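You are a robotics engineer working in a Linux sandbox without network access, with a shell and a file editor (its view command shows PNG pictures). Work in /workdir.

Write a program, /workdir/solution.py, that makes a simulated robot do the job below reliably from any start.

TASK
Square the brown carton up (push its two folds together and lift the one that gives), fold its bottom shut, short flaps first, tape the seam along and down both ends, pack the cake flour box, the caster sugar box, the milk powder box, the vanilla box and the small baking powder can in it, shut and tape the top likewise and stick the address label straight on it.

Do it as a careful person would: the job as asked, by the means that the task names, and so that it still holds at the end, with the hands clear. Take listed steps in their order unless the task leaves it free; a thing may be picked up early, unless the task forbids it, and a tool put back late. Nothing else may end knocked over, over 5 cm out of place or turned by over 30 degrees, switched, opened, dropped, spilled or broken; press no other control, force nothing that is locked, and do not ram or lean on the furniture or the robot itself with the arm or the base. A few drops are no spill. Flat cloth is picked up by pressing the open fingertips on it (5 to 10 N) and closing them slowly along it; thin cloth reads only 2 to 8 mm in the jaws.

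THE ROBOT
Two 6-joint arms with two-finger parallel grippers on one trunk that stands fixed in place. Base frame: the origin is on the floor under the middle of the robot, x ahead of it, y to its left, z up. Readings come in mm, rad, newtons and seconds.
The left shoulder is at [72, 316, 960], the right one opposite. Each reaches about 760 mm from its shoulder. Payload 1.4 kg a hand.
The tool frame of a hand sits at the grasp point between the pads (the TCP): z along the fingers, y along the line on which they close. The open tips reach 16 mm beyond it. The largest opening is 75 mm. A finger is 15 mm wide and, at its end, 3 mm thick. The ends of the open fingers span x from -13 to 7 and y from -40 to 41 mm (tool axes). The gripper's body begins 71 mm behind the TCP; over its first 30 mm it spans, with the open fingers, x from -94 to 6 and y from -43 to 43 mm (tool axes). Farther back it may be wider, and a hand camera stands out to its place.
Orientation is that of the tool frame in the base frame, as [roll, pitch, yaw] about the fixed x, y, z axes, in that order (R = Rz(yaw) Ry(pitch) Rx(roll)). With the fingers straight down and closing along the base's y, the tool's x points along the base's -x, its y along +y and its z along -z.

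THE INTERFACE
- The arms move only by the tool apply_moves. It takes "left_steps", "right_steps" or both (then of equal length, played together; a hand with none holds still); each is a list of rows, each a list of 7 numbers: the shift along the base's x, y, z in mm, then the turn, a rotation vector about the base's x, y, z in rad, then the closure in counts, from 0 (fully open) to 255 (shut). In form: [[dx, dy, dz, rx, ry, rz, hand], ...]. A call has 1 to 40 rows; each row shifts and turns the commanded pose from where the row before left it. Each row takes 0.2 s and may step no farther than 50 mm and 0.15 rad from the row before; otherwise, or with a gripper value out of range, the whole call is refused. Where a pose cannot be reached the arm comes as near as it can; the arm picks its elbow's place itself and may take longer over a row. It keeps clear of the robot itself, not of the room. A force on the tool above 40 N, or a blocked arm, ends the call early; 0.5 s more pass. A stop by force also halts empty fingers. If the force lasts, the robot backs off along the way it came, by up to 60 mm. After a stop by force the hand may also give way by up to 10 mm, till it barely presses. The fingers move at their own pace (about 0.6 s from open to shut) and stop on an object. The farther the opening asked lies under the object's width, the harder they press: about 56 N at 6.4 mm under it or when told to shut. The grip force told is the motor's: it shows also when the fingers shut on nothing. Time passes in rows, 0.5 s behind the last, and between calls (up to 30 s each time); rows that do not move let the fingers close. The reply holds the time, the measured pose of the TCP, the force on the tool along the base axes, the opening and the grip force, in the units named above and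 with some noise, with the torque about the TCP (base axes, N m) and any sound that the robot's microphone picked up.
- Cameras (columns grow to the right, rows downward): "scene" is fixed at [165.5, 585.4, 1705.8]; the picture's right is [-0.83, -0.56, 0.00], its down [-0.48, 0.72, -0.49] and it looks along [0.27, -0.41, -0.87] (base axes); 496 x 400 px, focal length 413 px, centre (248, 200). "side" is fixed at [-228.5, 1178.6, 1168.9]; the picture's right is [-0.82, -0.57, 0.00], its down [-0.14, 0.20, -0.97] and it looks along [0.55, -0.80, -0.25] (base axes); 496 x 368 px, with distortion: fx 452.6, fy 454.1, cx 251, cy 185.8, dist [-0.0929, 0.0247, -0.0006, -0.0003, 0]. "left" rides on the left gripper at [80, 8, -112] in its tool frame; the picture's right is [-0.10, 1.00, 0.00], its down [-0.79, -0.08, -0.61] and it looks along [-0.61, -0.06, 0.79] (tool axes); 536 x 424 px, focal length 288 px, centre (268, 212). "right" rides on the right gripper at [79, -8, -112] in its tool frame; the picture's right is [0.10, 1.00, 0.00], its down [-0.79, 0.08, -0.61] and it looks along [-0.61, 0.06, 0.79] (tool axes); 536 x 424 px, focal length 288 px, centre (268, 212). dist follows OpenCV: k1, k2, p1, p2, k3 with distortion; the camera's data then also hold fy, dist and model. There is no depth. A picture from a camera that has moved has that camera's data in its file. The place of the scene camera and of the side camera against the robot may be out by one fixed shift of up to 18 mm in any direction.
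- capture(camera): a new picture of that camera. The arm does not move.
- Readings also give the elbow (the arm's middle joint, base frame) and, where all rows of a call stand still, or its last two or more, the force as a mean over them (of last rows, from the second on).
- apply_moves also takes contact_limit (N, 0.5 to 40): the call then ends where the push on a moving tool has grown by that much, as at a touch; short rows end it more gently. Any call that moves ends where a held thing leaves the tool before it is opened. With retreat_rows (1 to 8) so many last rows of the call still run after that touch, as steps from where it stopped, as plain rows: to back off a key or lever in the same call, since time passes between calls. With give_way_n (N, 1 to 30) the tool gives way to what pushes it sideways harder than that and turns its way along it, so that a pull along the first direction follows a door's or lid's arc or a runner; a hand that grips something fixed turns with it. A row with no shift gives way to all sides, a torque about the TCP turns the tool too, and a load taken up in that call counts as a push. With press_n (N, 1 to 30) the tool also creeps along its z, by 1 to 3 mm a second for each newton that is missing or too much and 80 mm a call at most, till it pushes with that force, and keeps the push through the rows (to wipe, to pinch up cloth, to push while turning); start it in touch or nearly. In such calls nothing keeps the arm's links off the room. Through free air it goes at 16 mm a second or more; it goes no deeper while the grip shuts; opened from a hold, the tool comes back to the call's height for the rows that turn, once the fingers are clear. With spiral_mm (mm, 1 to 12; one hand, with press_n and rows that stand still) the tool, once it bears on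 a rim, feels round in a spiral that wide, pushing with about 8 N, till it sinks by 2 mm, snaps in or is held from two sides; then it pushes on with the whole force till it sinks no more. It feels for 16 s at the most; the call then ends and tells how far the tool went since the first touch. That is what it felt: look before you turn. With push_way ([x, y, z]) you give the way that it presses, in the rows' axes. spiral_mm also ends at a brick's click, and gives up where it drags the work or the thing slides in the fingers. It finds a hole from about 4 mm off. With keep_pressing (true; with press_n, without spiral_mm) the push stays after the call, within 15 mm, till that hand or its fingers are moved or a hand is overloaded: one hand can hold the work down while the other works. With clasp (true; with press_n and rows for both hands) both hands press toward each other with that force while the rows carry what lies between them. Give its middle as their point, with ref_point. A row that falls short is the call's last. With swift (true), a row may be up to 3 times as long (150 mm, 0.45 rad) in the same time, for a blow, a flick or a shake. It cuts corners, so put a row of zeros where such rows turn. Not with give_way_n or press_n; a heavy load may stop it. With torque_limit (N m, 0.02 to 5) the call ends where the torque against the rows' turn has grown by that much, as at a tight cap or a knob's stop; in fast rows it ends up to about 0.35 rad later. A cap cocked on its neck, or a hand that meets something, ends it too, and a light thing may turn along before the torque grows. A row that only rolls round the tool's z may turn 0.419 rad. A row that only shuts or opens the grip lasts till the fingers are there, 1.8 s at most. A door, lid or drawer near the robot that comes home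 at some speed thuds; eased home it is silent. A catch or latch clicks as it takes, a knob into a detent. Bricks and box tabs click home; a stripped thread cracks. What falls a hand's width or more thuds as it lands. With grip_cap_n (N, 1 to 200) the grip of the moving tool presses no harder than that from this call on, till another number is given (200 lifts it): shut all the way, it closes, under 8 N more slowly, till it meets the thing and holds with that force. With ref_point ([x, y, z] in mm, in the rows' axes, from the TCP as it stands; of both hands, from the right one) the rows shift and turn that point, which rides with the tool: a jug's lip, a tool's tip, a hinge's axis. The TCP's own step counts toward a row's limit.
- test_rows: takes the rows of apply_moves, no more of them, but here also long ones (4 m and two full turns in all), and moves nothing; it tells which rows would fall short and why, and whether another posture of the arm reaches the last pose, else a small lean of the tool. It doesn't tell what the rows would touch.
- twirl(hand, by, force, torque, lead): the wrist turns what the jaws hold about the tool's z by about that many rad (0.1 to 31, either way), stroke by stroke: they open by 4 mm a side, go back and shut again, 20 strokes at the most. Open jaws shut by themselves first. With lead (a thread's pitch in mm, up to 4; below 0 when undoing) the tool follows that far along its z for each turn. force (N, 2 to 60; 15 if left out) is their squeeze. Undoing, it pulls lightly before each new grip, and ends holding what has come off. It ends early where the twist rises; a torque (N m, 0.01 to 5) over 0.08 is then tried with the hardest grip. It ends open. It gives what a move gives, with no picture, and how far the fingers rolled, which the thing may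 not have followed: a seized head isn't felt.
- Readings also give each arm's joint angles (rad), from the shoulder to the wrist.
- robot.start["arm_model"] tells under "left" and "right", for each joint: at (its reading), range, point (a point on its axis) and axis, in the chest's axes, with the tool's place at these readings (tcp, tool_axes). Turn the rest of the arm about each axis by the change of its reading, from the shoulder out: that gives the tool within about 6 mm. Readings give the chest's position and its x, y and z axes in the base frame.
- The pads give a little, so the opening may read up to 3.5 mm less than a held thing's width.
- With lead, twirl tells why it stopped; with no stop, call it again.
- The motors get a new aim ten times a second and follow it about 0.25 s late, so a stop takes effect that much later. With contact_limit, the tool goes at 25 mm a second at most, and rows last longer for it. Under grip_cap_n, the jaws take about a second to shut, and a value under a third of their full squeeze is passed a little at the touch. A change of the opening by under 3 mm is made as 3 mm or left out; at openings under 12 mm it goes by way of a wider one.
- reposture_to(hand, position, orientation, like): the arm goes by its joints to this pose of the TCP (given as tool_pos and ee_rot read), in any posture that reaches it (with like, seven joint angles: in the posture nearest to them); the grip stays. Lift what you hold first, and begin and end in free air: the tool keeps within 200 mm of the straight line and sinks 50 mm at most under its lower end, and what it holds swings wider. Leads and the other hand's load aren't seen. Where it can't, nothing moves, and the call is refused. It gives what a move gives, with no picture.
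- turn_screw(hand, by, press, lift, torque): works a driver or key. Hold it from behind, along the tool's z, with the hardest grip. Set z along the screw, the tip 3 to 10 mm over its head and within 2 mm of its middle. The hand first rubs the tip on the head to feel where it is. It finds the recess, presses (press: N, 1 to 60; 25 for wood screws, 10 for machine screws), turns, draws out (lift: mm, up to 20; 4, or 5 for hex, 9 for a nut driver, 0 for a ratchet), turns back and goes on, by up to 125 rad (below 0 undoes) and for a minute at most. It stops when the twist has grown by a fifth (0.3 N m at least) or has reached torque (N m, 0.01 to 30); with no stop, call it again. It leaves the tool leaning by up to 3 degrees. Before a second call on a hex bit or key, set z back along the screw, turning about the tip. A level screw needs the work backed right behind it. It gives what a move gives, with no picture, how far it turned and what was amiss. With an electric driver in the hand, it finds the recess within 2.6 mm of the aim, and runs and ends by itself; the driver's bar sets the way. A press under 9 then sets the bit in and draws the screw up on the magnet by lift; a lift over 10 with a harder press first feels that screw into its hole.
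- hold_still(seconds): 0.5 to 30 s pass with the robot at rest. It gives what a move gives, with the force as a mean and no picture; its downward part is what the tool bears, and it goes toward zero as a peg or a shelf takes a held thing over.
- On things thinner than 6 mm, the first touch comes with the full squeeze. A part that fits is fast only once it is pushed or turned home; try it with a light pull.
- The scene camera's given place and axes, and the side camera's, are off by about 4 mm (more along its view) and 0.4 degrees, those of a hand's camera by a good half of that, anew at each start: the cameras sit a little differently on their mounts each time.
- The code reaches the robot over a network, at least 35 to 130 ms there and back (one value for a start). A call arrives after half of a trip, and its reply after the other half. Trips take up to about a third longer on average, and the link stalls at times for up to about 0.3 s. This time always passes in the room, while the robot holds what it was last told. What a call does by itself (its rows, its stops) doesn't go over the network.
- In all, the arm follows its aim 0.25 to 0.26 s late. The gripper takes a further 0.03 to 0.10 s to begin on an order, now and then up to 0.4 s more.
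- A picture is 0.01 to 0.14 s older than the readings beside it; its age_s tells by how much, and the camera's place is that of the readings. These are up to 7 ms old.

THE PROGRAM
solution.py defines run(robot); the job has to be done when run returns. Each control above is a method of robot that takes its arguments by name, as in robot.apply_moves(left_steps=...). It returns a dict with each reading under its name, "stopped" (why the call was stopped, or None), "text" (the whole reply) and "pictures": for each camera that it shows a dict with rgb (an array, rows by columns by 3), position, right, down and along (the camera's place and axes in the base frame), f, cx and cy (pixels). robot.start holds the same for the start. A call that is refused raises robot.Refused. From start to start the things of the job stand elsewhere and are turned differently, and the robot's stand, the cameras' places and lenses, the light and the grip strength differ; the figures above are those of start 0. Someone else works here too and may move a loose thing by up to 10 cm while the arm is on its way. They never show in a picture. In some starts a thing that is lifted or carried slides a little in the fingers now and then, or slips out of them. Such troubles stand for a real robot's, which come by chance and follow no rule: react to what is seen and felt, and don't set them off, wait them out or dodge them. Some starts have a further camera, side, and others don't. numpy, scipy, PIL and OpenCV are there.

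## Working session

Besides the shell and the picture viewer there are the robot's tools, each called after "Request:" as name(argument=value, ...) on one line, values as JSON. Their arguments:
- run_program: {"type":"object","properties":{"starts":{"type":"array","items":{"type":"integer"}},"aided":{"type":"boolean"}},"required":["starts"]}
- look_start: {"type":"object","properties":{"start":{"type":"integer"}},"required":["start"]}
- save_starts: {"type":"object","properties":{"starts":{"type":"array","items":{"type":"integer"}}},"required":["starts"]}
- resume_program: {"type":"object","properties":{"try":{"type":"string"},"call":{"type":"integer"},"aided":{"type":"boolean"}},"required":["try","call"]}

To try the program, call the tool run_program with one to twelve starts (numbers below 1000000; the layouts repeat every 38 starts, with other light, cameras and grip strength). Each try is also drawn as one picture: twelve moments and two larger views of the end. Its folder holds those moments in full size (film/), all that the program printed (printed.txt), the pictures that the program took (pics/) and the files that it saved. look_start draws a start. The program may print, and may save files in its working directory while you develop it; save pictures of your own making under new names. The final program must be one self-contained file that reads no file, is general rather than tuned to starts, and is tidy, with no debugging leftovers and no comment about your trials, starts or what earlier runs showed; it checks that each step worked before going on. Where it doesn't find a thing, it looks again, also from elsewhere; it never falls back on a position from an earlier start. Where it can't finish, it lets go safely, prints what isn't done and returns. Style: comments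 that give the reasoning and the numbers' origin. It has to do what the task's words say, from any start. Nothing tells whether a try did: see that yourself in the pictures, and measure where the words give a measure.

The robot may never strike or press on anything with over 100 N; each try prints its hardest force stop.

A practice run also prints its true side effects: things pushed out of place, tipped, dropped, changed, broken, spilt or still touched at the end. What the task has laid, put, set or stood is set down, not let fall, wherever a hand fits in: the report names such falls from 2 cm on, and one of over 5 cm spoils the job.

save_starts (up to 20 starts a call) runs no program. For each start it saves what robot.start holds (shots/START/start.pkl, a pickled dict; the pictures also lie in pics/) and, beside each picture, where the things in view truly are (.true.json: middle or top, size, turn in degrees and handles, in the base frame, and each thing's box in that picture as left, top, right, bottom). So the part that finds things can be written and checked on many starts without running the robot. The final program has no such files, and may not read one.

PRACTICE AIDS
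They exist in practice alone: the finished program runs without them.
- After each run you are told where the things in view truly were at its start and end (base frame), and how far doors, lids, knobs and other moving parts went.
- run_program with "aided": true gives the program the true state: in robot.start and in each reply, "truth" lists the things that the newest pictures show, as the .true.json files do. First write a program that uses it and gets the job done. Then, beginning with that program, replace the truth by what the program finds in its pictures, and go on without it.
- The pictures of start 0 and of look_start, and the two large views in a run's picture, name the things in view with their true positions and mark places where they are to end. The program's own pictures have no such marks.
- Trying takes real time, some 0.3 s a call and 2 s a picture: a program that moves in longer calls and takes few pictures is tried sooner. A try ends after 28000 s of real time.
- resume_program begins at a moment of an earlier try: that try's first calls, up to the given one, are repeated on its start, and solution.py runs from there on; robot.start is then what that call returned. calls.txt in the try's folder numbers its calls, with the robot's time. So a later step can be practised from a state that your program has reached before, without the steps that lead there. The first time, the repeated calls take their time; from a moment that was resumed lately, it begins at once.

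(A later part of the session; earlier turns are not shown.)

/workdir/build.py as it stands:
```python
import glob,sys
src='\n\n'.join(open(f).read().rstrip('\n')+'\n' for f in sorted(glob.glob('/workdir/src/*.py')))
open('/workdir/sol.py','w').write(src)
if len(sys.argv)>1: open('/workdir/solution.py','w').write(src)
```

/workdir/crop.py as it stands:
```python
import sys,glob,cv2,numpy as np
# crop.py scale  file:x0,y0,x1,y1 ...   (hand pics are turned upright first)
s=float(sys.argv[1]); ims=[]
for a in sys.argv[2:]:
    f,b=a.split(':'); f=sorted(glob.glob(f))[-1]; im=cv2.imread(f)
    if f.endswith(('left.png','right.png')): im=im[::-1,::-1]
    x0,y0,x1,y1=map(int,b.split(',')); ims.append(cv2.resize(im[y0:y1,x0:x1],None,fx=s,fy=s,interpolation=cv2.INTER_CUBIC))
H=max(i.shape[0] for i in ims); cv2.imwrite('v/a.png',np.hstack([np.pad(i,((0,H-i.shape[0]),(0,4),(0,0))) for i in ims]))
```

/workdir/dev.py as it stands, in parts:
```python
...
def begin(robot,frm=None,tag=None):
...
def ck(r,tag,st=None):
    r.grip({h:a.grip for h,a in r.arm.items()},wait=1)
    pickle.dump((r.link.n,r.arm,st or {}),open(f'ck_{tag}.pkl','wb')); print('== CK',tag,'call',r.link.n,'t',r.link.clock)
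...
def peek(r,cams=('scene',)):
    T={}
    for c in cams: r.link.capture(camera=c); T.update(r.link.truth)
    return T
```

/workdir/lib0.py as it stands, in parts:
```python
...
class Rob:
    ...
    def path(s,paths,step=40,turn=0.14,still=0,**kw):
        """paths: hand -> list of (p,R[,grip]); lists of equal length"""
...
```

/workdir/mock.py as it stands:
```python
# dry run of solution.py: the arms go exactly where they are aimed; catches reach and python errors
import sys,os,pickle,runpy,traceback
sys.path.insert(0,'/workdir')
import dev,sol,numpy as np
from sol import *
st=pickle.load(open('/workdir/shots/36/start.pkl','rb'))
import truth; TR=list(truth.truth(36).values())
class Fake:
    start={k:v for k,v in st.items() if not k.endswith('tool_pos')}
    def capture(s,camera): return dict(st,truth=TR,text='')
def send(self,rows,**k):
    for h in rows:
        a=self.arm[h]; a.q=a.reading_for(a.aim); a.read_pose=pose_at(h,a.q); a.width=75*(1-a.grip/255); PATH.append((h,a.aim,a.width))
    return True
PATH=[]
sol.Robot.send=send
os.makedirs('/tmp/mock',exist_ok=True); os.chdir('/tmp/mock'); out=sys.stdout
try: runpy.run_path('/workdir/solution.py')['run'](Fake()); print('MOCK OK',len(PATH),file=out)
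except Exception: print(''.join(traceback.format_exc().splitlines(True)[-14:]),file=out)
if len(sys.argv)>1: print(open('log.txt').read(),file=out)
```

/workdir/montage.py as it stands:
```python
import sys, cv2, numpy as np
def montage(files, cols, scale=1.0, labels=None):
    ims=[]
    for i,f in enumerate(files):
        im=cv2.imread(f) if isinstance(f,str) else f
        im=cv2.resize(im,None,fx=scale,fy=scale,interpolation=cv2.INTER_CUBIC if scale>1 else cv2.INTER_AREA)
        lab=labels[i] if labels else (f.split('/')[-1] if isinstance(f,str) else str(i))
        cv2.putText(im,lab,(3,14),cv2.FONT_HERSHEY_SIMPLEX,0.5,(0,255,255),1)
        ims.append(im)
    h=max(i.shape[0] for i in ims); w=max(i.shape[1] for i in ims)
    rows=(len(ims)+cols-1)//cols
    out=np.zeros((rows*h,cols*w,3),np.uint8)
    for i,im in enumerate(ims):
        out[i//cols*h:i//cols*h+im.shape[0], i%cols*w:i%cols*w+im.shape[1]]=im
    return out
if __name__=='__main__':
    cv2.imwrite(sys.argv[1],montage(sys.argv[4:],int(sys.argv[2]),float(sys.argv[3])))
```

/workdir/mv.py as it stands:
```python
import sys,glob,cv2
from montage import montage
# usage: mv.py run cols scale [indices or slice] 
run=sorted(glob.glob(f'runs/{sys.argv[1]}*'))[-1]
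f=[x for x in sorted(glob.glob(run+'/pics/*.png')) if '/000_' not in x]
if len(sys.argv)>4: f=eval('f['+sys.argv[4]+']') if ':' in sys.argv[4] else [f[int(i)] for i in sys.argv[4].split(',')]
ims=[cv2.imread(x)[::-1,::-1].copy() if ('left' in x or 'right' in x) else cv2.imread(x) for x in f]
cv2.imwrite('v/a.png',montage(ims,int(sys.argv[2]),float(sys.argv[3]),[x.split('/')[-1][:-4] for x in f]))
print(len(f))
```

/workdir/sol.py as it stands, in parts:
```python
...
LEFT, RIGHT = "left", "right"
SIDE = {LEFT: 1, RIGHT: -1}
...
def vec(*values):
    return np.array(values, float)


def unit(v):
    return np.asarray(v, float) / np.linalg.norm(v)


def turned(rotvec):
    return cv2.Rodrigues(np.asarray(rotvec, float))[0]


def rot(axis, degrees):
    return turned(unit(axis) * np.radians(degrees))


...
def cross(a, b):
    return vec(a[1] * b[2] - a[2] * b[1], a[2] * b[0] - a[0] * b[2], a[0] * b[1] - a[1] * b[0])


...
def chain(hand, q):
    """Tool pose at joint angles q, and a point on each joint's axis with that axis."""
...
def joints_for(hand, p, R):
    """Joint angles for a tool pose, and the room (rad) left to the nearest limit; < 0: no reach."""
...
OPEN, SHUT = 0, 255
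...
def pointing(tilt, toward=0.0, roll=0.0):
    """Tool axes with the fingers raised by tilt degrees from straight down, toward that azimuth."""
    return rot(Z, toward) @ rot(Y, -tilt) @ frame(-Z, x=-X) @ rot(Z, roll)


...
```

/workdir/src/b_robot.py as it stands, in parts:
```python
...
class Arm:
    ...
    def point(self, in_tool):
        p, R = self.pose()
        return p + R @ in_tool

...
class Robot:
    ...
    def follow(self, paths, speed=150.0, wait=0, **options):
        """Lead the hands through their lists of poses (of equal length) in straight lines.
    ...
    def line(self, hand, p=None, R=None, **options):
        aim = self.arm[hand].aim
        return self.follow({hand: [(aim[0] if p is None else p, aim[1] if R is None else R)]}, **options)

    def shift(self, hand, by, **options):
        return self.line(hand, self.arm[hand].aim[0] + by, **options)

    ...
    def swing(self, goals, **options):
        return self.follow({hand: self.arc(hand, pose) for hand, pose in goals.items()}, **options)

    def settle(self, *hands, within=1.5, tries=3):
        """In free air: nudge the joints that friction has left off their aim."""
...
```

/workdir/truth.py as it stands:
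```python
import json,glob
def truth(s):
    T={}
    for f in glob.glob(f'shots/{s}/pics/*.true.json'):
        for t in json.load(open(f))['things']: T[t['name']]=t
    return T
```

View /workdir/v/a.png

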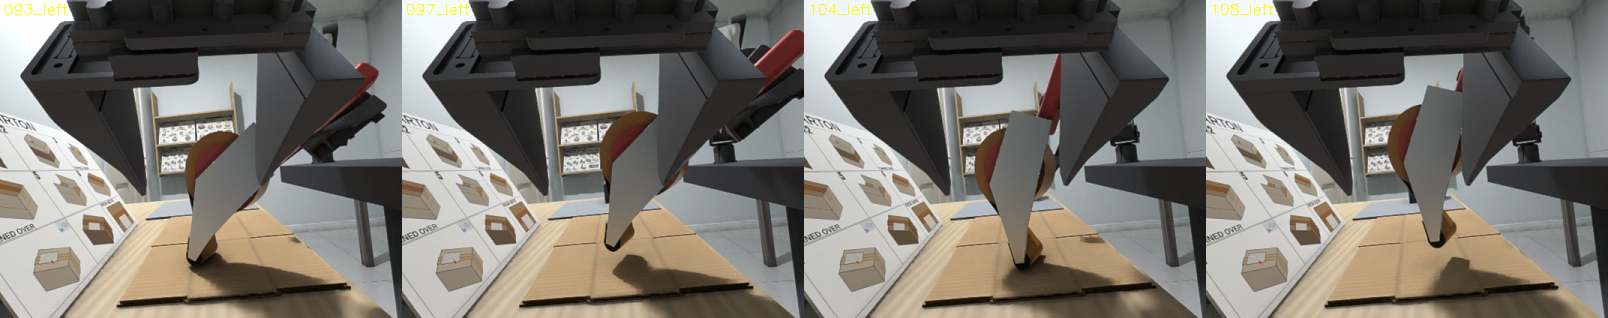

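```bash
cd /workdir
python3 - <<'E'
from truth import truth
import numpy as np
for s in range(38):
    T=truth(s); o=f'{s:2d} '
    for k,n in (('C','brown carton inside'),('tray','white goods tray'),('lab','address label'),('leaf','carton leaflet')):
        t=T.get(n); 
        if t is None: o+=f'{k} -  '; continue
        c=t.get('centre',t.get('top')); o+=f"{k} {c[0]:4.0f} {c[1]:4.0f} {t['yaw']:4.0f}  "
    print(o,[n for n in T if not n.startswith(('brown','goal')) and n not in('white goods tray','address label','carton leaflet','red tape gun','tape board','label feeder') and 'box' not in n and 'can' not in n])
for s in range(38):
    T=truth(s)
    if 'carton leaflet' in T: print(T['carton leaflet']); break
E
```

```text
 0 C  460  103 -100  tray  497  439   18  lab  480 -429  -81  leaf -   []
 1 C  326  127  -78  tray  333  496    9  lab  306 -392  -92  leaf -   []
 2 C  357  -31  -81  tray  395  275  -90  lab  344 -559  -80  leaf -   []
 3 C  403   50  -87  tray  435  462  166  lab  433 -430  -87  leaf -   []
 4 C  477   58 -120  tray  496  318  -90  lab  410 -506  -90  leaf -   []
 5 C  415  135  -97  tray -  lab  391 -378  -90  leaf -   []
 6 C  354   37  -88  tray -  lab  384 -468  -90  leaf -   []
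 7 C  401  139  -93  tray  445  425  -90  lab  344 -357  -91  leaf -   []
 8 C  469   94 -100  tray  480  367  -89  lab  406 -424  -96  leaf -   []
 9 C  451  145 -115  tray  446  480  179  lab  453 -401  -79  leaf -   []
10 C  456    2  -90  tray -  lab  482 -496  -86  leaf -   []
11 C  371  123  -73  tray  429  417  -89  lab  355 -388  -91  leaf -   []
12 C  407   26  -88  tray  445  275  -90  lab  398 -553  -85  leaf -   []
13 C  450   89  -85  tray -  lab  410 -441  -87  leaf -   []
14 C  431  145 -118  tray -  lab  403 -424  -78  leaf -   []
15 C  356  149  -92  tray -  lab  375 -378  -88  leaf -   []
16 C  388  121 -103  tray  398  507  -11  lab  379 -398  -92  leaf -   []
17 C  458  125  -91  tray -  lab  431 -364  -87  leaf -   []
18 C  294   53  -96  tray  303  435 -178  lab  320 -459  -90  leaf -   []
19 C  408   85 -101  tray  477  368  -88  lab  459 -466  -75  leaf -   []
20 C  371  180 -100  tray  395  425  -90  lab  320 -359  -90  leaf -   []
21 C  462   59  -90  tray  475  429  172  lab  469 -452  -91  leaf -   []
22 C  321   64  -82  tray  323  392 -177  lab  290 -458  -89  leaf -   []
23 C  406  188  -90  tray -  lab  437 -339  -87  leaf -   []
24 C  378   83 -102  tray  445  325  -90  lab  373 -492  -97  leaf -   []
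25 C  422  111 -115  tray -  lab  416 -470  -79  leaf -   []
26 C  461  104 -108  tray  490  412  174  lab  453 -433  -98  leaf -   []
27 C  422  229 -117  tray  445  475  -90  lab  361 -337  -95  leaf -   []
28 C  380   97  -90  tray  404  458  165  lab  370 -409  -90  leaf -   []
29 C  353  136  -93  tray  424  400  -80  lab  345 -355  -97  leaf -   []
30 C  427  -20 -110  tray  434  345  176  lab  455 -553  -85  leaf -   []
31 C  336    2  -71  tray  395  325  -90  lab  357 -489  -84  leaf -   []
32 C  433   67  -76  tray -  lab  399 -419  -95  leaf -   []
33 C  367  223 -104  tray  372  516  176  lab  380 -373  -80  leaf -   []
34 C  503  183 -101  tray  468  499   -9  lab  442 -359  -88  leaf -   []
35 C  392   11  -89  tray  382  392 -177  lab  370 -504  -81  leaf -   []
36 C  379   94  -88  tray -  lab  393 -417  -88  leaf -   []
37 C  485  133  -87  tray  482  463 -174  lab  470 -385  -86  leaf -   []
```

```bash
cd /workdir && cat > src/d_carton.py <<'E'
# ----------------------------------------------------------------------------------------------
# The carton: four walls round a parallelogram, and eight flaps. Sizes as measured in pictures.
# ----------------------------------------------------------------------------------------------
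LONG, WIDE, HIGH, FLAP, CARD = 220.0, 150.0, 101.0, 75.0, 3.5
BOTTOM, TOP = -1, 1
FRONT, BACK = "front", "back"
WALLS = (FRONT, RIGHT, BACK, LEFT)


class Carton:
    """Middle p, and axes R: along the seam (to the left), front to back wall, bottom to top.

    skew is the angle by which the end walls have risen from flat (90 degrees: square), and flaps
    holds how far each (end, wall) flap is folded in (90 degrees: shut).
    """

    def __init__(self, p, R, skew=90.0, flaps=None):
        self.p, self.R, self.skew = p, R, skew
        self.flaps = dict(flaps or {(end, wall): 0.0 for end in (BOTTOM, TOP) for wall in WALLS})

    def wall(self, name):
        """The middle of a wall's inner face, its outward normal, its direction and its width."""
        along, across, up = self.R.T
        rising = across * np.sin(np.radians(self.skew)) - along * np.cos(np.radians(self.skew))
        if name in SIDE:
            return self.p + SIDE[name] * LONG / 2 * along, SIDE[name] * cross(rising, up), rising, WIDE
        s = 1 if name == BACK else -1
        return self.p + s * WIDE / 2 * rising, s * across, along, LONG

    def hinge(self, end, name):
        """The middle of a flap's crease; the short flaps' lies one card's thickness farther in."""
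        return self.wall(name)[0] + end * (HIGH / 2 - CARD * (name in SIDE)) * self.R[:, 2]

    def flap(self, end, name, angle=None):
        """The way from a flap's crease to its free edge, and its outward normal."""
        angle = np.radians(self.flaps[end, name] if angle is None else angle)
        out, up = self.wall(name)[1], end * self.R[:, 2]
        return up * np.cos(angle) - out * np.sin(angle), out * np.cos(angle) + up * np.sin(angle)
E
python3 build.py; cat >> dev.py <<'E'

SHIFT=vec(16,11,0)
def carton_truth(r,guess,cams=('scene',),tag=''):
    T=peek(r,cams); obs=[]
    c=copy.deepcopy(guess); w=wall(T)
    if w is not None: c.skew=w
    for n,t in T.items():
        k=n.split()
        if n.endswith('flap'): key=(TOP if k[3]=='top' else BOTTOM,k[2]); c.flaps[key]=t['now']; obs.append((key,vec(*t['pivot'])-SHIFT))
    def res(x):
        d=Carton(x[:3],turned(x[3:6])@guess.R,c.skew); o=[d.hinge(*k)+1.75*d.wall(k[1])[1]-p for k,p in obs]
        f=d.wall(FRONT)[0]-1.75*d.R[:,1]
        if 'brown carton' in T: o.append(f-vec(*T['brown carton']['centre'])+SHIFT)
        if 'brown carton inside' in T: o.append(f+76.5*d.R[:,1]-44.5*d.R[:,2]-vec(*T['brown carton inside']['top'])+SHIFT)
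        return np.r_[np.ravel(o),x[3:6]*.5]
    s=least_squares(res,np.r_[guess.p,0,0,0]); c.p,c.R=s.x[:3],turned(s.x[3:6])@guess.R
    print(tag,f'#{r.link.n} p',c.p,'along az %.0f el %.0f'%(np.degrees(np.arctan2(c.R[1,0],c.R[0,0])),np.degrees(np.arcsin(c.R[2,0]))),'top pitch %.0f'%np.degrees(np.arctan2(c.R[2,2],c.R[:,2]@cross(c.R[:,0],Z))),'skew',c.skew if w is not None else '?',' '.join(f"{'t' if k[0]>0 else 'b'}{k[1][0]}={c.flaps[k]:.0f}" for k,_ in obs if abs(c.flaps[k])>1),'res %.1f/%d'%(np.abs(s.fun).max(),len(obs)))
    return c
E
cat >> ex.py <<'E'
def leaning(h,along,lean,tilt):
    u=cross(along,Z); yaw=np.degrees(np.arctan2(u[1],u[0]))
    return rot(along,-tilt)@rot(u,-SIDE[h]*lean)@pointing(0,yaw)
def tip_at(p,R,tip=vec(-3,0,16)): return p-R@tip,R
def overfold(r,c,goal=138):
    v=c.R[:,0]*[1,1,0]; v=unit(v); B=c.wall(FRONT)[0]-110*v; B[2]=743.5
    top=lambda t:B+150*(-v*np.cos(np.radians(t))+Z*np.sin(np.radians(t)))+3.5*Z+70*v
    R=leaning(LEFT,v,18,12); L=r.arm[LEFT]; tip=vec(7,3,16)
    L.push=(0*Z,tip); p,R0=L.aim
    r.follow({LEFT:[(p+20*v+10*Z,R0),(p+70*v+170*Z,R0),tip_at(top(c.skew)+30*Z,R,tip)]},wait=1); r.settle(LEFT,tries=1)
    r.line(LEFT,*tip_at(top(c.skew)-6*Z,R,tip),speed=50,wait=1); c=carton_truth(r,c,tag='on top'); print(L.point(tip),top(c.skew),L.force)
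    r.arm[RIGHT].push=(0*Z,tip); r.follow({RIGHT:[(r.arm[RIGHT].aim[0]+d,r.arm[RIGHT].aim[1]) for d in (-25*v,-70*v+40*Z)]}); c=carton_truth(r,c,tag='right off')
    last=c.skew
    for th,dz in ((115,-6),(goal,-5),(115,-3),(95,0)):
        r.follow({LEFT:[tip_at(top(t)+dz*Z,R,tip) for t in np.linspace(last,th,4)[1:]]},speed=70,wait=1); last=th
        c=carton_truth(r,c,tag='th%d'%th); print(L.point(tip),L.force)
    r.shift(LEFT,40*Z,wait=2); return carton_truth(r,c,tag='free')
E
cat > solution.py <<'E'
import sys; sys.path.insert(0,'/workdir')
from ex import *
def run(robot):
    r,st=begin(robot,'018','sq')
    c=carton_truth(r,Carton(vec(400,100,818),np.column_stack([Y,Z,X])))
    st['c']=overfold(r,c)
    ck(r,'over',st)
E
python3 mock.py
```

```text
MOCK OK 10
```

Request:
resume_program(try="018_start36", call=55, aided=true)

```text
start 36: the program ran to its end; ended at 86 s after 18 calls; force stops 0; side effects: none; picture: runs/027_start36/film.png
truly, at the start (base frame, mm): brown carton middle [423.0, 95.0, 742.0], turned -88.0 degrees; cake flour box middle [457.0, 333.0, 764.0], turned -170.0 degrees; brown carton inside top [379.0, 94.0, 818.0], turned -88.0 degrees; caster sugar box middle [442.0, 417.0, 761.0], turned -170.0 degrees; milk powder box middle [472.0, 500.0, 759.0], turned -170.0 degrees; vanilla box middle [455.0, 566.0, 758.0], turned -170.0 degrees; small baking powder can middle [365.0, 514.0, 764.0], turned -170.0 degrees; address label middle [393.0, -417.0, 823.0], turned -88.0 degrees; brown carton back bottom flap middle [338.0, -57.0, 751.0], turned to 0.0 degrees (shut 90.0, open 0.0); brown carton front bottom flap middle [334.0, 92.0, 742.0], turned to 0.0 degrees (shut 90.0, open 0.0); brown carton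 left bottom flap middle [337.0, 128.0, 748.0], turned to 0.0 degrees (shut 90.0, open 0.0); brown carton back wall middle [427.0, -55.0, 751.0], turned to 178.0 degrees (shut 90.0, open 0.0); brown carton left wall middle [422.0, 130.0, 748.0], turned to 2.0 degrees (shut 90.0, open 0.0); brown carton back top flap middle [516.0, -53.0, 751.0], turned to 0.0 degrees (shut 90.0, open 0.0); brown carton front top flap middle [512.0, 97.0, 742.0], turned to 0.0 degrees (shut 90.0, open 0.0); brown carton left top flap middle [507.0, 132.0, 748.0], turned to 0.0 degrees (shut 90.0, open 0.0)
truly, at the end (base frame, mm): brown carton middle [417.0, 105.0, 742.0], turned -88.0 degrees; cake flour box middle [457.0, 333.0, 764.0], turned -170.0 degrees; caster sugar box middle [442.0, 417.0, 761.0], turned -170.0 degrees; milk powder box middle [472.0, 500.0, 759.0], turned -170.0 degrees; vanilla box middle [455.0, 566.0, 758.0], turned -170.0 degrees; small baking powder can middle [365.0, 514.0, 764.0], turned -170.0 degrees; address label middle [393.0, -417.0, 823.0], turned -88.0 degrees; brown carton back wall middle [419.0, 73.0, 892.0], turned to 102.5 degrees (shut 90.0, open 0.0); brown carton back top flap middle [508.0, 77.0, 892.0], turned to 0.0 degrees (shut 90.0, open 0.0); brown carton back bottom flap middle [330.0, 69.0, 892.0], turned to 0.0 degrees (shut 90.0, open 0.0); brown carton right wall middle [423.0, -23.0, 817.0], turned to 77.5 degrees (shut 90.0, open 0.0); brown carton right bottom flap middle [338.0, -26.0, 816.0], turned to -0.0 degrees (shut 90.0, open 0.0); brown carton right top flap middle [508.0, -19.0, 816.0], turned to -0.0 degrees (shut 90.0, open 0.0); brown carton left wall middle [413.0, 201.0, 817.0], turned to 77.5 degrees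 (shut 90.0, open 0.0); brown carton left top flap middle [498.0, 204.0, 817.0], turned to 0.0 degrees (shut 90.0, open 0.0); brown carton left bottom flap middle [329.0, 197.0, 817.0], turned to 0.0 degrees (shut 90.0, open 0.0)
truly, parts that move: brown carton back bottom flap turns from 90 (shut) to 0 (open) degrees: 0 at the start, 0 to 0 on the way, 0 at the end; brown carton front bottom flap turns from 90 (shut) to 0 (open) degrees: 0 at the start, 0 to 0 on the way, 0 at the end; brown carton left bottom flap turns from 90 (shut) to 0 (open) degrees: 0 at the start, 0 to 0 on the way, 0 at the end; brown carton back wall turns from 90 (shut) to 0 (open) degrees: 178 at the start, 45 to 178 on the way, 102.5 at the end; brown carton left wall turns from 90 (shut) to 0 (open) degrees: 2 at the start, 2 to 135 on the way, 77.5 at the end; brown carton back top flap turns from 90 (shut) to 0 (open) degrees: 0 at the start, 0 to 0 on the way, 0 at the end; brown carton front top flap turns from 90 (shut) to 0 (open) degrees: 0 at the start, 0 to 0 on the way, 0 at the end; brown carton left top flap turns from 90 (shut) to 0 (open) degrees: 0 at the start, 0 to 0 on the way, 0 at the end
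```

```bash
cd /workdir && cat runs/027*/log.txt; python3 mv.py 027 4 0.7
```

```text
 #56 p [401.4 105.9 818.8] along az 93 el 1 top pitch 0 skew 102.2  res 0.5/6
on top #60 p [399.8 111.5 817.2] along az 92 el 0 top pitch -0 skew 101.1  res 0.5/6
[400.1  85.1 892.4] [402.7  80.2 894.2] [ 0.4 -0.2  7. ]
right off #62 p [399.8 109.6 817.5] along az 92 el -0 top pitch -0 skew 99.7  res 0.6/6
th115 #64 p [399.3 122.5 814.3] along az 92 el 0 top pitch -0 skew 110.0  res 0.6/6
[400.6 109.9 886.7] [ 2.7 -2.4  5.4]
th138 #66 p [398.5 148.7 796.5] along az 92 el -0 top pitch -0 skew 135.0  res 0.7/6
[398.9 162.8 850.7] [-0.5  1.   7. ]
th115 #68 p [400.  125.2 811.7] along az 92 el 0 top pitch 0 skew 114.4  res 0.6/6
[400.3 116.  882.1] [-3.5  2.3  0.8]
th95 #70 p [401.9  81.6 817.5] along az 92 el 0 top pitch -0 skew 80.5  res 0.7/6
[403.2  66.8 896.3] [-4.6  2.1 -1.1]
free #72 p [401.9  78.  816.7] along az 92 el 0 top pitch -0 skew 77.5  res 0.6/6
== CK over call 73 t 86.4
8
```

View /workdir/v/a.png

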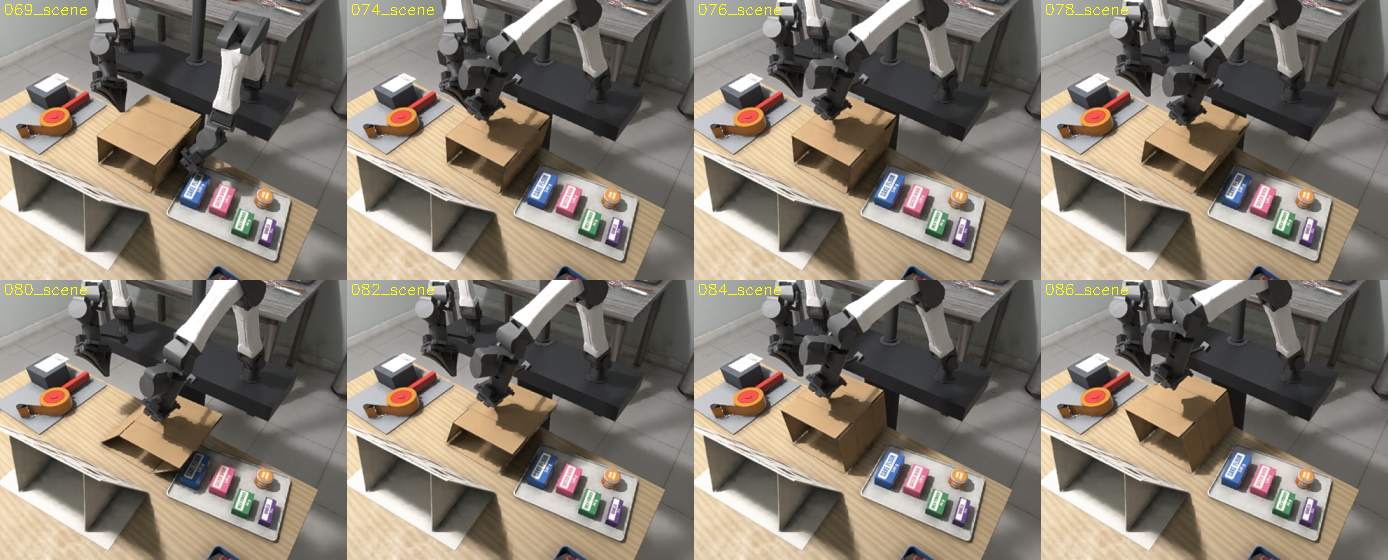

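```bash
cd /workdir
cat > t9.py <<'E'
from ex import *
for x,y in ((300,0),(370,80),(450,-80),(480,150)):
  for lean in (30,40):
    print(x,y,lean)
    for h in SIDE:
        o=[]
        for tilt,z in ((65,817),(55,817),(45,817),(0,925),(-25,910),(-35,900),(-45,900)):
            P=tip_at(vec(x,y+SIDE[h]*105,z),leaning(h,Y,lean,tilt)); q,room=joints_for(h,*P); w=chain(h,q)[2]
            o.append('%d:%5.2f'%(tilt,room)+(' w(%d,%d) k(%d,%d)'%(w[4][0],w[4][2],w[3][0],w[3][2]) if tilt==55 else ''))
        print('   ',h[0],*o)
E
python3 t9.py
```

```text
300 0 30
    l 65:-0.12 55: 0.01 w(194,941) k(143,977) 45: 0.13 0: 0.67 -25: 0.30 -35: 0.16 -45:-0.02
    r 65:-0.12 55: 0.01 w(194,941) k(143,977) 45: 0.13 0: 0.67 -25: 0.30 -35: 0.16 -45:-0.02
300 0 40
    l 65:-0.33 55:-0.01 w(209,930) k(150,964) 45: 0.10 0: 0.78 -25: 0.40 -35: 0.26 -45: 0.09
    r 65:-0.33 55:-0.01 w(209,930) k(150,964) 45: 0.10 0: 0.78 -25: 0.40 -35: 0.26 -45: 0.09
370 80 30
    l 65: 0.05 55: 0.16 w(264,941) k(202,981) 45: 0.31 0: 0.46 -25: 0.01 -35:-0.16 -45:-0.38
    r 65: 0.32 55: 0.43 w(264,941) k(216,978) 45: 0.54 0: 0.65 -25: 0.16 -35:-0.06 -45:-0.40
370 80 40
    l 65: 0.12 55: 0.22 w(279,930) k(218,973) 45: 0.35 0: 0.48 -25: 0.05 -35:-0.11 -45:-0.30
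    r 65: 0.18 55: 0.40 w(279,930) k(225,963) 45: 0.50 0: 0.82 -25: 0.35 -35: 0.16 -45:-0.09
450 -80 30
    l 65: 0.47 55: 0.70 w(344,941) k(290,977) 45: 0.83 0: 0.34 -25:-0.35 -35:-0.58 -45:-0.81
    r 65: 0.37 55: 0.49 w(344,941) k(282,982) 45: 0.64 0: 0.30 -25:-0.48 -35:-0.58 -45:-0.70
450 -80 40
    l 65: 0.39 55: 0.69 w(359,930) k(300,964) 45: 0.81 0: 0.54 -25:-0.21 -35:-0.34 -45:-0.56
    r 65: 0.41 55: 0.55 w(359,930) k(298,973) 45: 0.69 0: 0.32 -25:-0.38 -35:-0.58 -45:-0.69
480 150 30
    l 65: 0.52 55: 0.64 w(374,941) k(316,986) 45: 0.80 0: 0.07 -25:-0.53 -35:-0.72 -45:-0.93
    r 65: 0.65 55: 0.94 w(374,941) k(324,977) 45: 1.14 0:-0.15 -25:-0.83 -35:-1.07 -45:-1.30
480 150 40
    l 65: 0.62 55: 0.67 w(389,930) k(336,980) 45: 0.70 0: 0.03 -25:-0.55 -35:-0.64 -45:-0.83
    r 65: 0.56 55: 0.82 w(389,930) k(334,963) 45: 1.08 0: 0.09 -25:-0.56 -35:-0.79 -45:-1.01
```

```bash
cd /workdir && cat >> ex.py <<'E'
CT={h:vec(-3,-SIDE[h]*3,16) for h in SIDE}
def clasp_poses(G,along,tilt,gap,lean=38):
    return {h:tip_at(G+SIDE[h]*(113.5+gap)*along,leaning(h,along,lean,tilt),CT[h]) for h in SIDE}
def both(r,poses,**k): return r.follow({h:[P[h] for P in poses] for h in SIDE},**k)
def tips(r): return [r.arm[h].point(CT[h]) for h in SIDE]
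def clasp(r,G,along,tilt,top,F=5):
    for h in SIDE: r.arm[h].grip=SHUT
    r.swing(clasp_poses(G*[1,1,0]+top*Z,along,tilt/2,35),speed=200)
    both(r,[clasp_poses(G,along,tilt,22)],wait=1); r.settle(*SIDE,tries=1)
    both(r,[clasp_poses(G,along,tilt,-8)],speed=40,wait=1); a,b=tips(r); print('meet',a,b,(a-b)@along)
    for h in SIDE: r.arm[h].push=(-SIDE[h]*F*along,CT[h])
    both(r,[clasp_poses(G,along,tilt,-4)],speed=40,wait=2); a,b=tips(r); print('clasp',a,b,(a-b)@along,r.arm[LEFT].force,r.arm[RIGHT].force)
E
cat > solution.py <<'E'
import sys; sys.path.insert(0,'/workdir')
from ex import *
def run(robot):
    r,st=begin(robot,'027','over'); c=st['c']
    along=unit(c.R[:,0]*[1,1,0]); G=c.p-30*c.R[:,2]
    r.shift(RIGHT,60*Z)
    clasp(r,G,along,55,940); c=carton_truth(r,c,tag='clasped')
    H=vec(365,G[1]-20,925)
    both(r,[clasp_poses(G+30*Z,along,55,-4)],speed=60,wait=2); c=carton_truth(r,c,tag='lift30')
    both(r,[clasp_poses(H,along,55,-4)],speed=60,wait=2); c=carton_truth(r,c,tag='lifted'); print(tips(r))
    last=55
    for t in (15,-25):
        both(r,[clasp_poses(H,along,k,-4) for k in np.linspace(last,t,5)[1:]],speed=120,wait=2); last=t; c=carton_truth(r,c,tag='tilt%d'%t); print(tips(r))
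    H[2]=893
    both(r,[clasp_poses(H,along,-25,-4)],speed=40,wait=2); c=carton_truth(r,c,tag='down')
    for h in SIDE: r.arm[h].push=(0*Z,CT[h])
    both(r,[clasp_poses(H,along,-25,-4)]*2+[clasp_poses(H,along,-20,25)],speed=40,wait=2); st['c']=carton_truth(r,c,tag='free')
    ck(r,'stood',st)
E
python3 mock.py
```

```text
MOCK OK 23
```

Request:
resume_program(try="027_start36", call=73, aided=true)

```text
start 36: the program ran to its end; ended at 109 s after 20 calls; force stops 0; side effects: none; picture: runs/028_start36/film.png
truly, at the start (base frame, mm): brown carton middle [423.0, 95.0, 742.0], turned -88.0 degrees; cake flour box middle [457.0, 333.0, 764.0], turned -170.0 degrees; brown carton inside top [379.0, 94.0, 818.0], turned -88.0 degrees; caster sugar box middle [442.0, 417.0, 761.0], turned -170.0 degrees; milk powder box middle [472.0, 500.0, 759.0], turned -170.0 degrees; vanilla box middle [455.0, 566.0, 758.0], turned -170.0 degrees; small baking powder can middle [365.0, 514.0, 764.0], turned -170.0 degrees; address label middle [393.0, -417.0, 823.0], turned -88.0 degrees; brown carton back bottom flap middle [338.0, -57.0, 751.0], turned to 0.0 degrees (shut 90.0, open 0.0); brown carton front bottom flap middle [334.0, 92.0, 742.0], turned to 0.0 degrees (shut 90.0, open 0.0); brown carton left bottom flap middle [337.0, 128.0, 748.0], turned to 0.0 degrees (shut 90.0, open 0.0); brown carton back wall middle [427.0, -55.0, 751.0], turned to 178.0 degrees (shut 90.0, open 0.0); brown carton left wall middle [422.0, 130.0, 748.0], turned to 2.0 degrees (shut 90.0, open 0.0); brown carton back top flap middle [516.0, -53.0, 751.0], turned to 0.0 degrees (shut 90.0, open 0.0); brown carton front top flap middle [512.0, 97.0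, 742.0], turned to 0.0 degrees (shut 90.0, open 0.0); brown carton left top flap middle [507.0, 132.0, 748.0], turned to 0.0 degrees (shut 90.0, open 0.0)
truly, at the end (base frame, mm): brown carton middle [300.0, 64.0, 866.0], turned -86.0 degrees; cake flour box middle [457.0, 333.0, 764.0], turned -170.0 degrees; brown carton inside top [377.0, 69.0, 911.0], turned -86.0 degrees; caster sugar box middle [442.0, 417.0, 761.0], turned -170.0 degrees; milk powder box middle [472.0, 500.0, 759.0], turned -170.0 degrees; vanilla box middle [455.0, 566.0, 758.0], turned -170.0 degrees; small baking powder can middle [365.0, 514.0, 764.0], turned -170.0 degrees; address label middle [393.0, -417.0, 823.0], turned -88.0 degrees; brown carton right wall middle [384.0, -50.0, 866.0], turned to 85.0 degrees (shut 90.0, open 0.0); brown carton left wall middle [370.0, 174.0, 866.0], turned to 85.0 degrees (shut 90.0, open 0.0); brown carton right bottom flap middle [384.0, -50.0, 951.0], turned to -0.0 degrees (shut 90.0, open 0.0); brown carton left bottom flap middle [370.0, 174.0, 951.0], turned to 0.0 degrees (shut 90.0, open 0.0); brown carton right top flap middle [384.0, -50.0, 782.0], turned to -0.0 degrees (shut 90.0, open 0.0); brown carton left top flap middle [370.0, 174.0, 782.0], turned to 0.0 degrees (shut 90.0, open 0.0); brown carton back wall middle [454.0, 60.0, 866.0], turned to 95.0 degrees (shut 90.0, open 0.0); brown carton back bottom flap middle [454.0, 60.0, 955.0], turned to 0.0 degrees (shut 90.0, open 0.0)
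truly, parts that move: brown carton back bottom flap turns from 90 (shut) to 0 (open) degrees: 0 at the start, 0 to 0 on the way, 0 at the end; brown carton front bottom flap turns from 90 (shut) to 0 (open) degrees: 0 at the start, 0 to 0 on the way, 0 at the end; brown carton left bottom flap turns from 90 (shut) to 0 (open) degrees: 0 at the start, 0 to 0 on the way, 0 at the end; brown carton back wall turns from 90 (shut) to 0 (open) degrees: 178 at the start, 45 to 178 on the way, 95 at the end; brown carton left wall turns from 90 (shut) to 0 (open) degrees: 2 at the start, 2 to 135 on the way, 85 at the end; brown carton back top flap turns from 90 (shut) to 0 (open) degrees: 0 at the start, 0 to 0 on the way, 0 at the end; brown carton front top flap turns from 90 (shut) to 0 (open) degrees: 0 at the start, 0 to 0 on the way, 0 at the end; brown carton left top flap turns from 90 (shut) to 0 (open) degrees: 0 at the start, 0 to 0 on the way, 0 at the end
```

```bash
cd /workdir && cat runs/028*/log.txt; python3 mv.py 028 4 0.7
```

```text
meet [375.1 188.9 819.8] [383.3 -35.4 818.1] 224.46130937166865
clasp [374.9 189.7 819.4] [382.9 -36.3 818.1] 226.10935832379465 [0.4 4.5 0.3] [ 1.2 -3.9 -0.6]
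clasped #80 p [404.7  71.9 815.7] along az 93 el 0 top pitch 0 skew 74.5  res 0.4/6
lift30 #82 p [400.7  70.2 837.4] along az 92 el 1 top pitch -9 skew 82.0  res 0.7/6
lifted #84 p [360.1  49.3 890.7] along az 92 el -2 top pitch -96 skew 84.9  res 0.8/5
[array([363.5, 168.7, 925.5]), array([371.7, -57.3, 919.5])]
tilt15 #86 p [372.8  51.9 892.5] along az 93 el -1 top pitch -69 skew 84.9  res 0.5/5
[array([365.2, 170.7, 921.4]), array([372.5, -55.9, 920.4])]
tilt-25 #88 p [360.3  51.  892.7] along az 94 el 0 top pitch -94 skew 84.9  res 0.6/5
[array([364.4, 170.1, 918.9]), array([371.3, -56.5, 920.2])]
down #90 p [361.1  51.  866.4] along az 94 el 0 top pitch -90 skew 85.1  res 0.6/5
free #92 p [361.1  51.1 866.4] along az 94 el -0 top pitch -90 skew 85.0  res 0.6/5
== CK stood call 93 t 108.9
7
```

View /workdir/v/a.png

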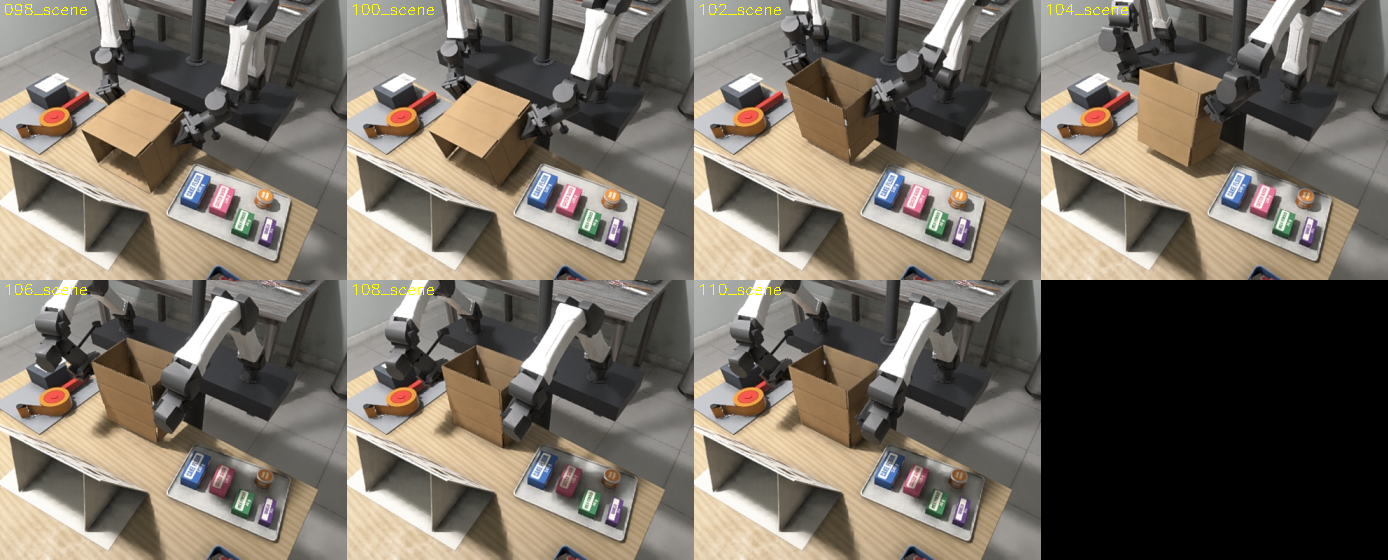

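```bash
cd /workdir
cat >> ex.py <<'E'
def short_flaps(r,c,end,deep,frm=0):
    along=unit(c.R[:,0]*[1,1,0]); near=-cross(along,Z)
    def P(phi,gap=0):
        o={}
        for h in SIDE:
            way,n=c.flap(end,h,phi); d=c.wall(h)[2]
            p=c.hinge(end,h)+56*way+(3.5+gap)*n+d*np.sign(d@near)*36
            o[h]=tip_at(p,leaning(h,along,np.interp(phi,(0,90,150),(32,22,4)),8),CT[h])
        return o
    r.swing(P(frm,22),speed=150); r.settle(*SIDE,tries=1)
    both(r,[P(f) for f in np.linspace(frm,deep,9)],speed=90,wait=2); d=carton_truth(r,c,tag='deep%d'%deep); print(tips(r))
    rest=.62*(deep-11)
    both(r,[P(f) for f in np.linspace(deep,rest,5)[1:]]+[P(rest,30)],speed=90,wait=2); return carton_truth(r,d,tag='rest')
E
cat > solution.py <<'E'
import sys; sys.path.insert(0,'/workdir')
from ex import *
def run(robot):
    r,st=begin(robot,'028','stood'); c=st['c']; frm=0
    for deep in (100,135,155):
        c=st['c']=short_flaps(r,c,BOTTOM,deep,frm); frm=.62*(deep-11); ck(r,'s%d'%deep,st)
E
python3 mock.py
```

```text
MOCK OK 24
```

Request:
resume_program(try="028_start36", call=93, aided=true)

```text
start 36: the program ran to its end; ended at 136 s after 21 calls; force stops 0; side effects: none; picture: runs/029_start36/film.png
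truly, at the start (base frame, mm): brown carton middle [423.0, 95.0, 742.0], turned -88.0 degrees; cake flour box middle [457.0, 333.0, 764.0], turned -170.0 degrees; brown carton inside top [379.0, 94.0, 818.0], turned -88.0 degrees; caster sugar box middle [442.0, 417.0, 761.0], turned -170.0 degrees; milk powder box middle [472.0, 500.0, 759.0], turned -170.0 degrees; vanilla box middle [455.0, 566.0, 758.0], turned -170.0 degrees; small baking powder can middle [365.0, 514.0, 764.0], turned -170.0 degrees; address label middle [393.0, -417.0, 823.0], turned -88.0 degrees; brown carton back bottom flap middle [338.0, -57.0, 751.0], turned to 0.0 degrees (shut 90.0, open 0.0); brown carton front bottom flap middle [334.0, 92.0, 742.0], turned to 0.0 degrees (shut 90.0, open 0.0); brown carton left bottom flap middle [337.0, 128.0, 748.0], turned to 0.0 degrees (shut 90.0, open 0.0); brown carton back wall middle [427.0, -55.0, 751.0], turned to 178.0 degrees (shut 90.0, open 0.0); brown carton left wall middle [422.0, 130.0, 748.0], turned to 2.0 degrees (shut 90.0, open 0.0); brown carton back top flap middle [516.0, -53.0, 751.0], turned to 0.0 degrees (shut 90.0, open 0.0); brown carton front top flap middle [512.0, 97.0, 742.0], turned to 0.0 degrees (shut 90.0, open 0.0); brown carton left top flap middle [507.0, 132.0, 748.0], turned to 0.0 degrees (shut 90.0, open 0.0)
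truly, at the end (base frame, mm): brown carton middle [307.0, 55.0, 866.0], turned -84.0 degrees; cake flour box middle [457.0, 333.0, 764.0], turned -170.0 degrees; brown carton inside top [383.0, 63.0, 911.0], turned -84.0 degrees; caster sugar box middle [442.0, 417.0, 761.0], turned -170.0 degrees; milk powder box middle [472.0, 500.0, 759.0], turned -170.0 degrees; vanilla box middle [455.0, 566.0, 758.0], turned -170.0 degrees; small baking powder can middle [365.0, 514.0, 764.0], turned -170.0 degrees; address label middle [393.0, -417.0, 823.0], turned -88.0 degrees; brown carton right bottom flap middle [393.0, -14.0, 923.0], turned to 75.0 degrees (shut 90.0, open 0.0); brown carton left bottom flap middle [374.0, 135.0, 924.0], turned to 73.1 degrees (shut 90.0, open 0.0); brown carton front bottom flap middle [306.0, 55.0, 955.0], turned to -1.5 degrees (shut 90.0, open 0.0); brown carton right wall middle [395.0, -51.0, 866.0], turned to 87.4 degrees (shut 90.0, open 0.0); brown carton left wall middle [372.0, 171.0, 866.0], turned to 87.4 degrees (shut 90.0, open 0.0); brown carton back bottom flap middle [461.0, 65.0, 955.0], turned to -1.5 degrees (shut 90.0, open 0.0); brown carton back wall middle [460.0, 65.0, 866.0], turned to 92.6 degrees (shut 90.0, open 0.0); brown carton right top flap middle [395.0, -51.0, 782.0], turned to -0.0 degrees (shut 90.0, open 0.0)
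truly, parts that move: brown carton back bottom flap turns from 90 (shut) to 0 (open) degrees: 0 at the start, -1.5 to 0 on the way, -1.5 at the end; brown carton front bottom flap turns from 90 (shut) to 0 (open) degrees: 0 at the start, -1.5 to 0 on the way, -1.5 at the end; brown carton left bottom flap turns from 90 (shut) to 0 (open) degrees: 0 at the start, 0 to 138.7 on the way, 73.1 at the end; brown carton back wall turns from 90 (shut) to 0 (open) degrees: 178 at the start, 92.6 to 178 on the way, 92.6 at the end; brown carton left wall turns from 90 (shut) to 0 (open) degrees: 2 at the start, 2 to 87.5 on the way, 87.4 at the end; brown carton back top flap turns from 90 (shut) to 0 (open) degrees: 0 at the start, 0 to 0 on the way, 0 at the end; brown carton front top flap turns from 90 (shut) to 0 (open) degrees: 0 at the start, -0.6 to 0 on the way, -0.6 at the end; brown carton left top flap turns from 90 (shut) to 0 (open) degrees: 0 at the start, 0 to 0 on the way, 0 at the end
```

```bash
cd /workdir && cat runs/029*/log.txt; python3 mv.py 029 3 0.8
```

```text
deep100 #97 p [365.1  48.6 866.3] along az 96 el 0 top pitch -90 skew 87.4 bl=97 br=93 bf=-2 bb=-2 res 0.6/5
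[array([323. , 105.3, 911.2]), array([336. ,  -7. , 916.7])]
rest #99 p [365.6  49.4 866.4] along az 96 el -0 top pitch -90 skew 87.0 bl=50 br=47 bf=-2 bb=-2 res 0.6/5
== CK s100 call 100 t 117.7
deep135 #104 p [365.9  49.5 866.4] along az 96 el -0 top pitch -90 skew 87.5 bl=122 br=125 bf=-2 res 0.6/6
[array([322.5, 107.6, 883.5]), array([337.2, -10. , 887.4])]
rest #106 p [366.9  48.9 866.3] along az 96 el -0 top pitch -90 skew 87.4 br=66 bl=64 bf=-2 bb=-2 res 0.6/5
== CK s135 call 107 t 126.5
deep155 #111 p [367.6  49.4 866.5] along az 96 el 0 top pitch -90 skew 87.4 br=142 bl=139 bf=-2 res 0.7/6
[array([323.9, 120.3, 868.9]), array([341.1, -22.7, 875.7])]
rest #113 p [367.5  48.9 866.3] along az 96 el -0 top pitch -90 skew 87.4 br=75 bl=73 bf=-2 bb=-2 res 0.5/5
== CK s155 call 114 t 136.0
6
```

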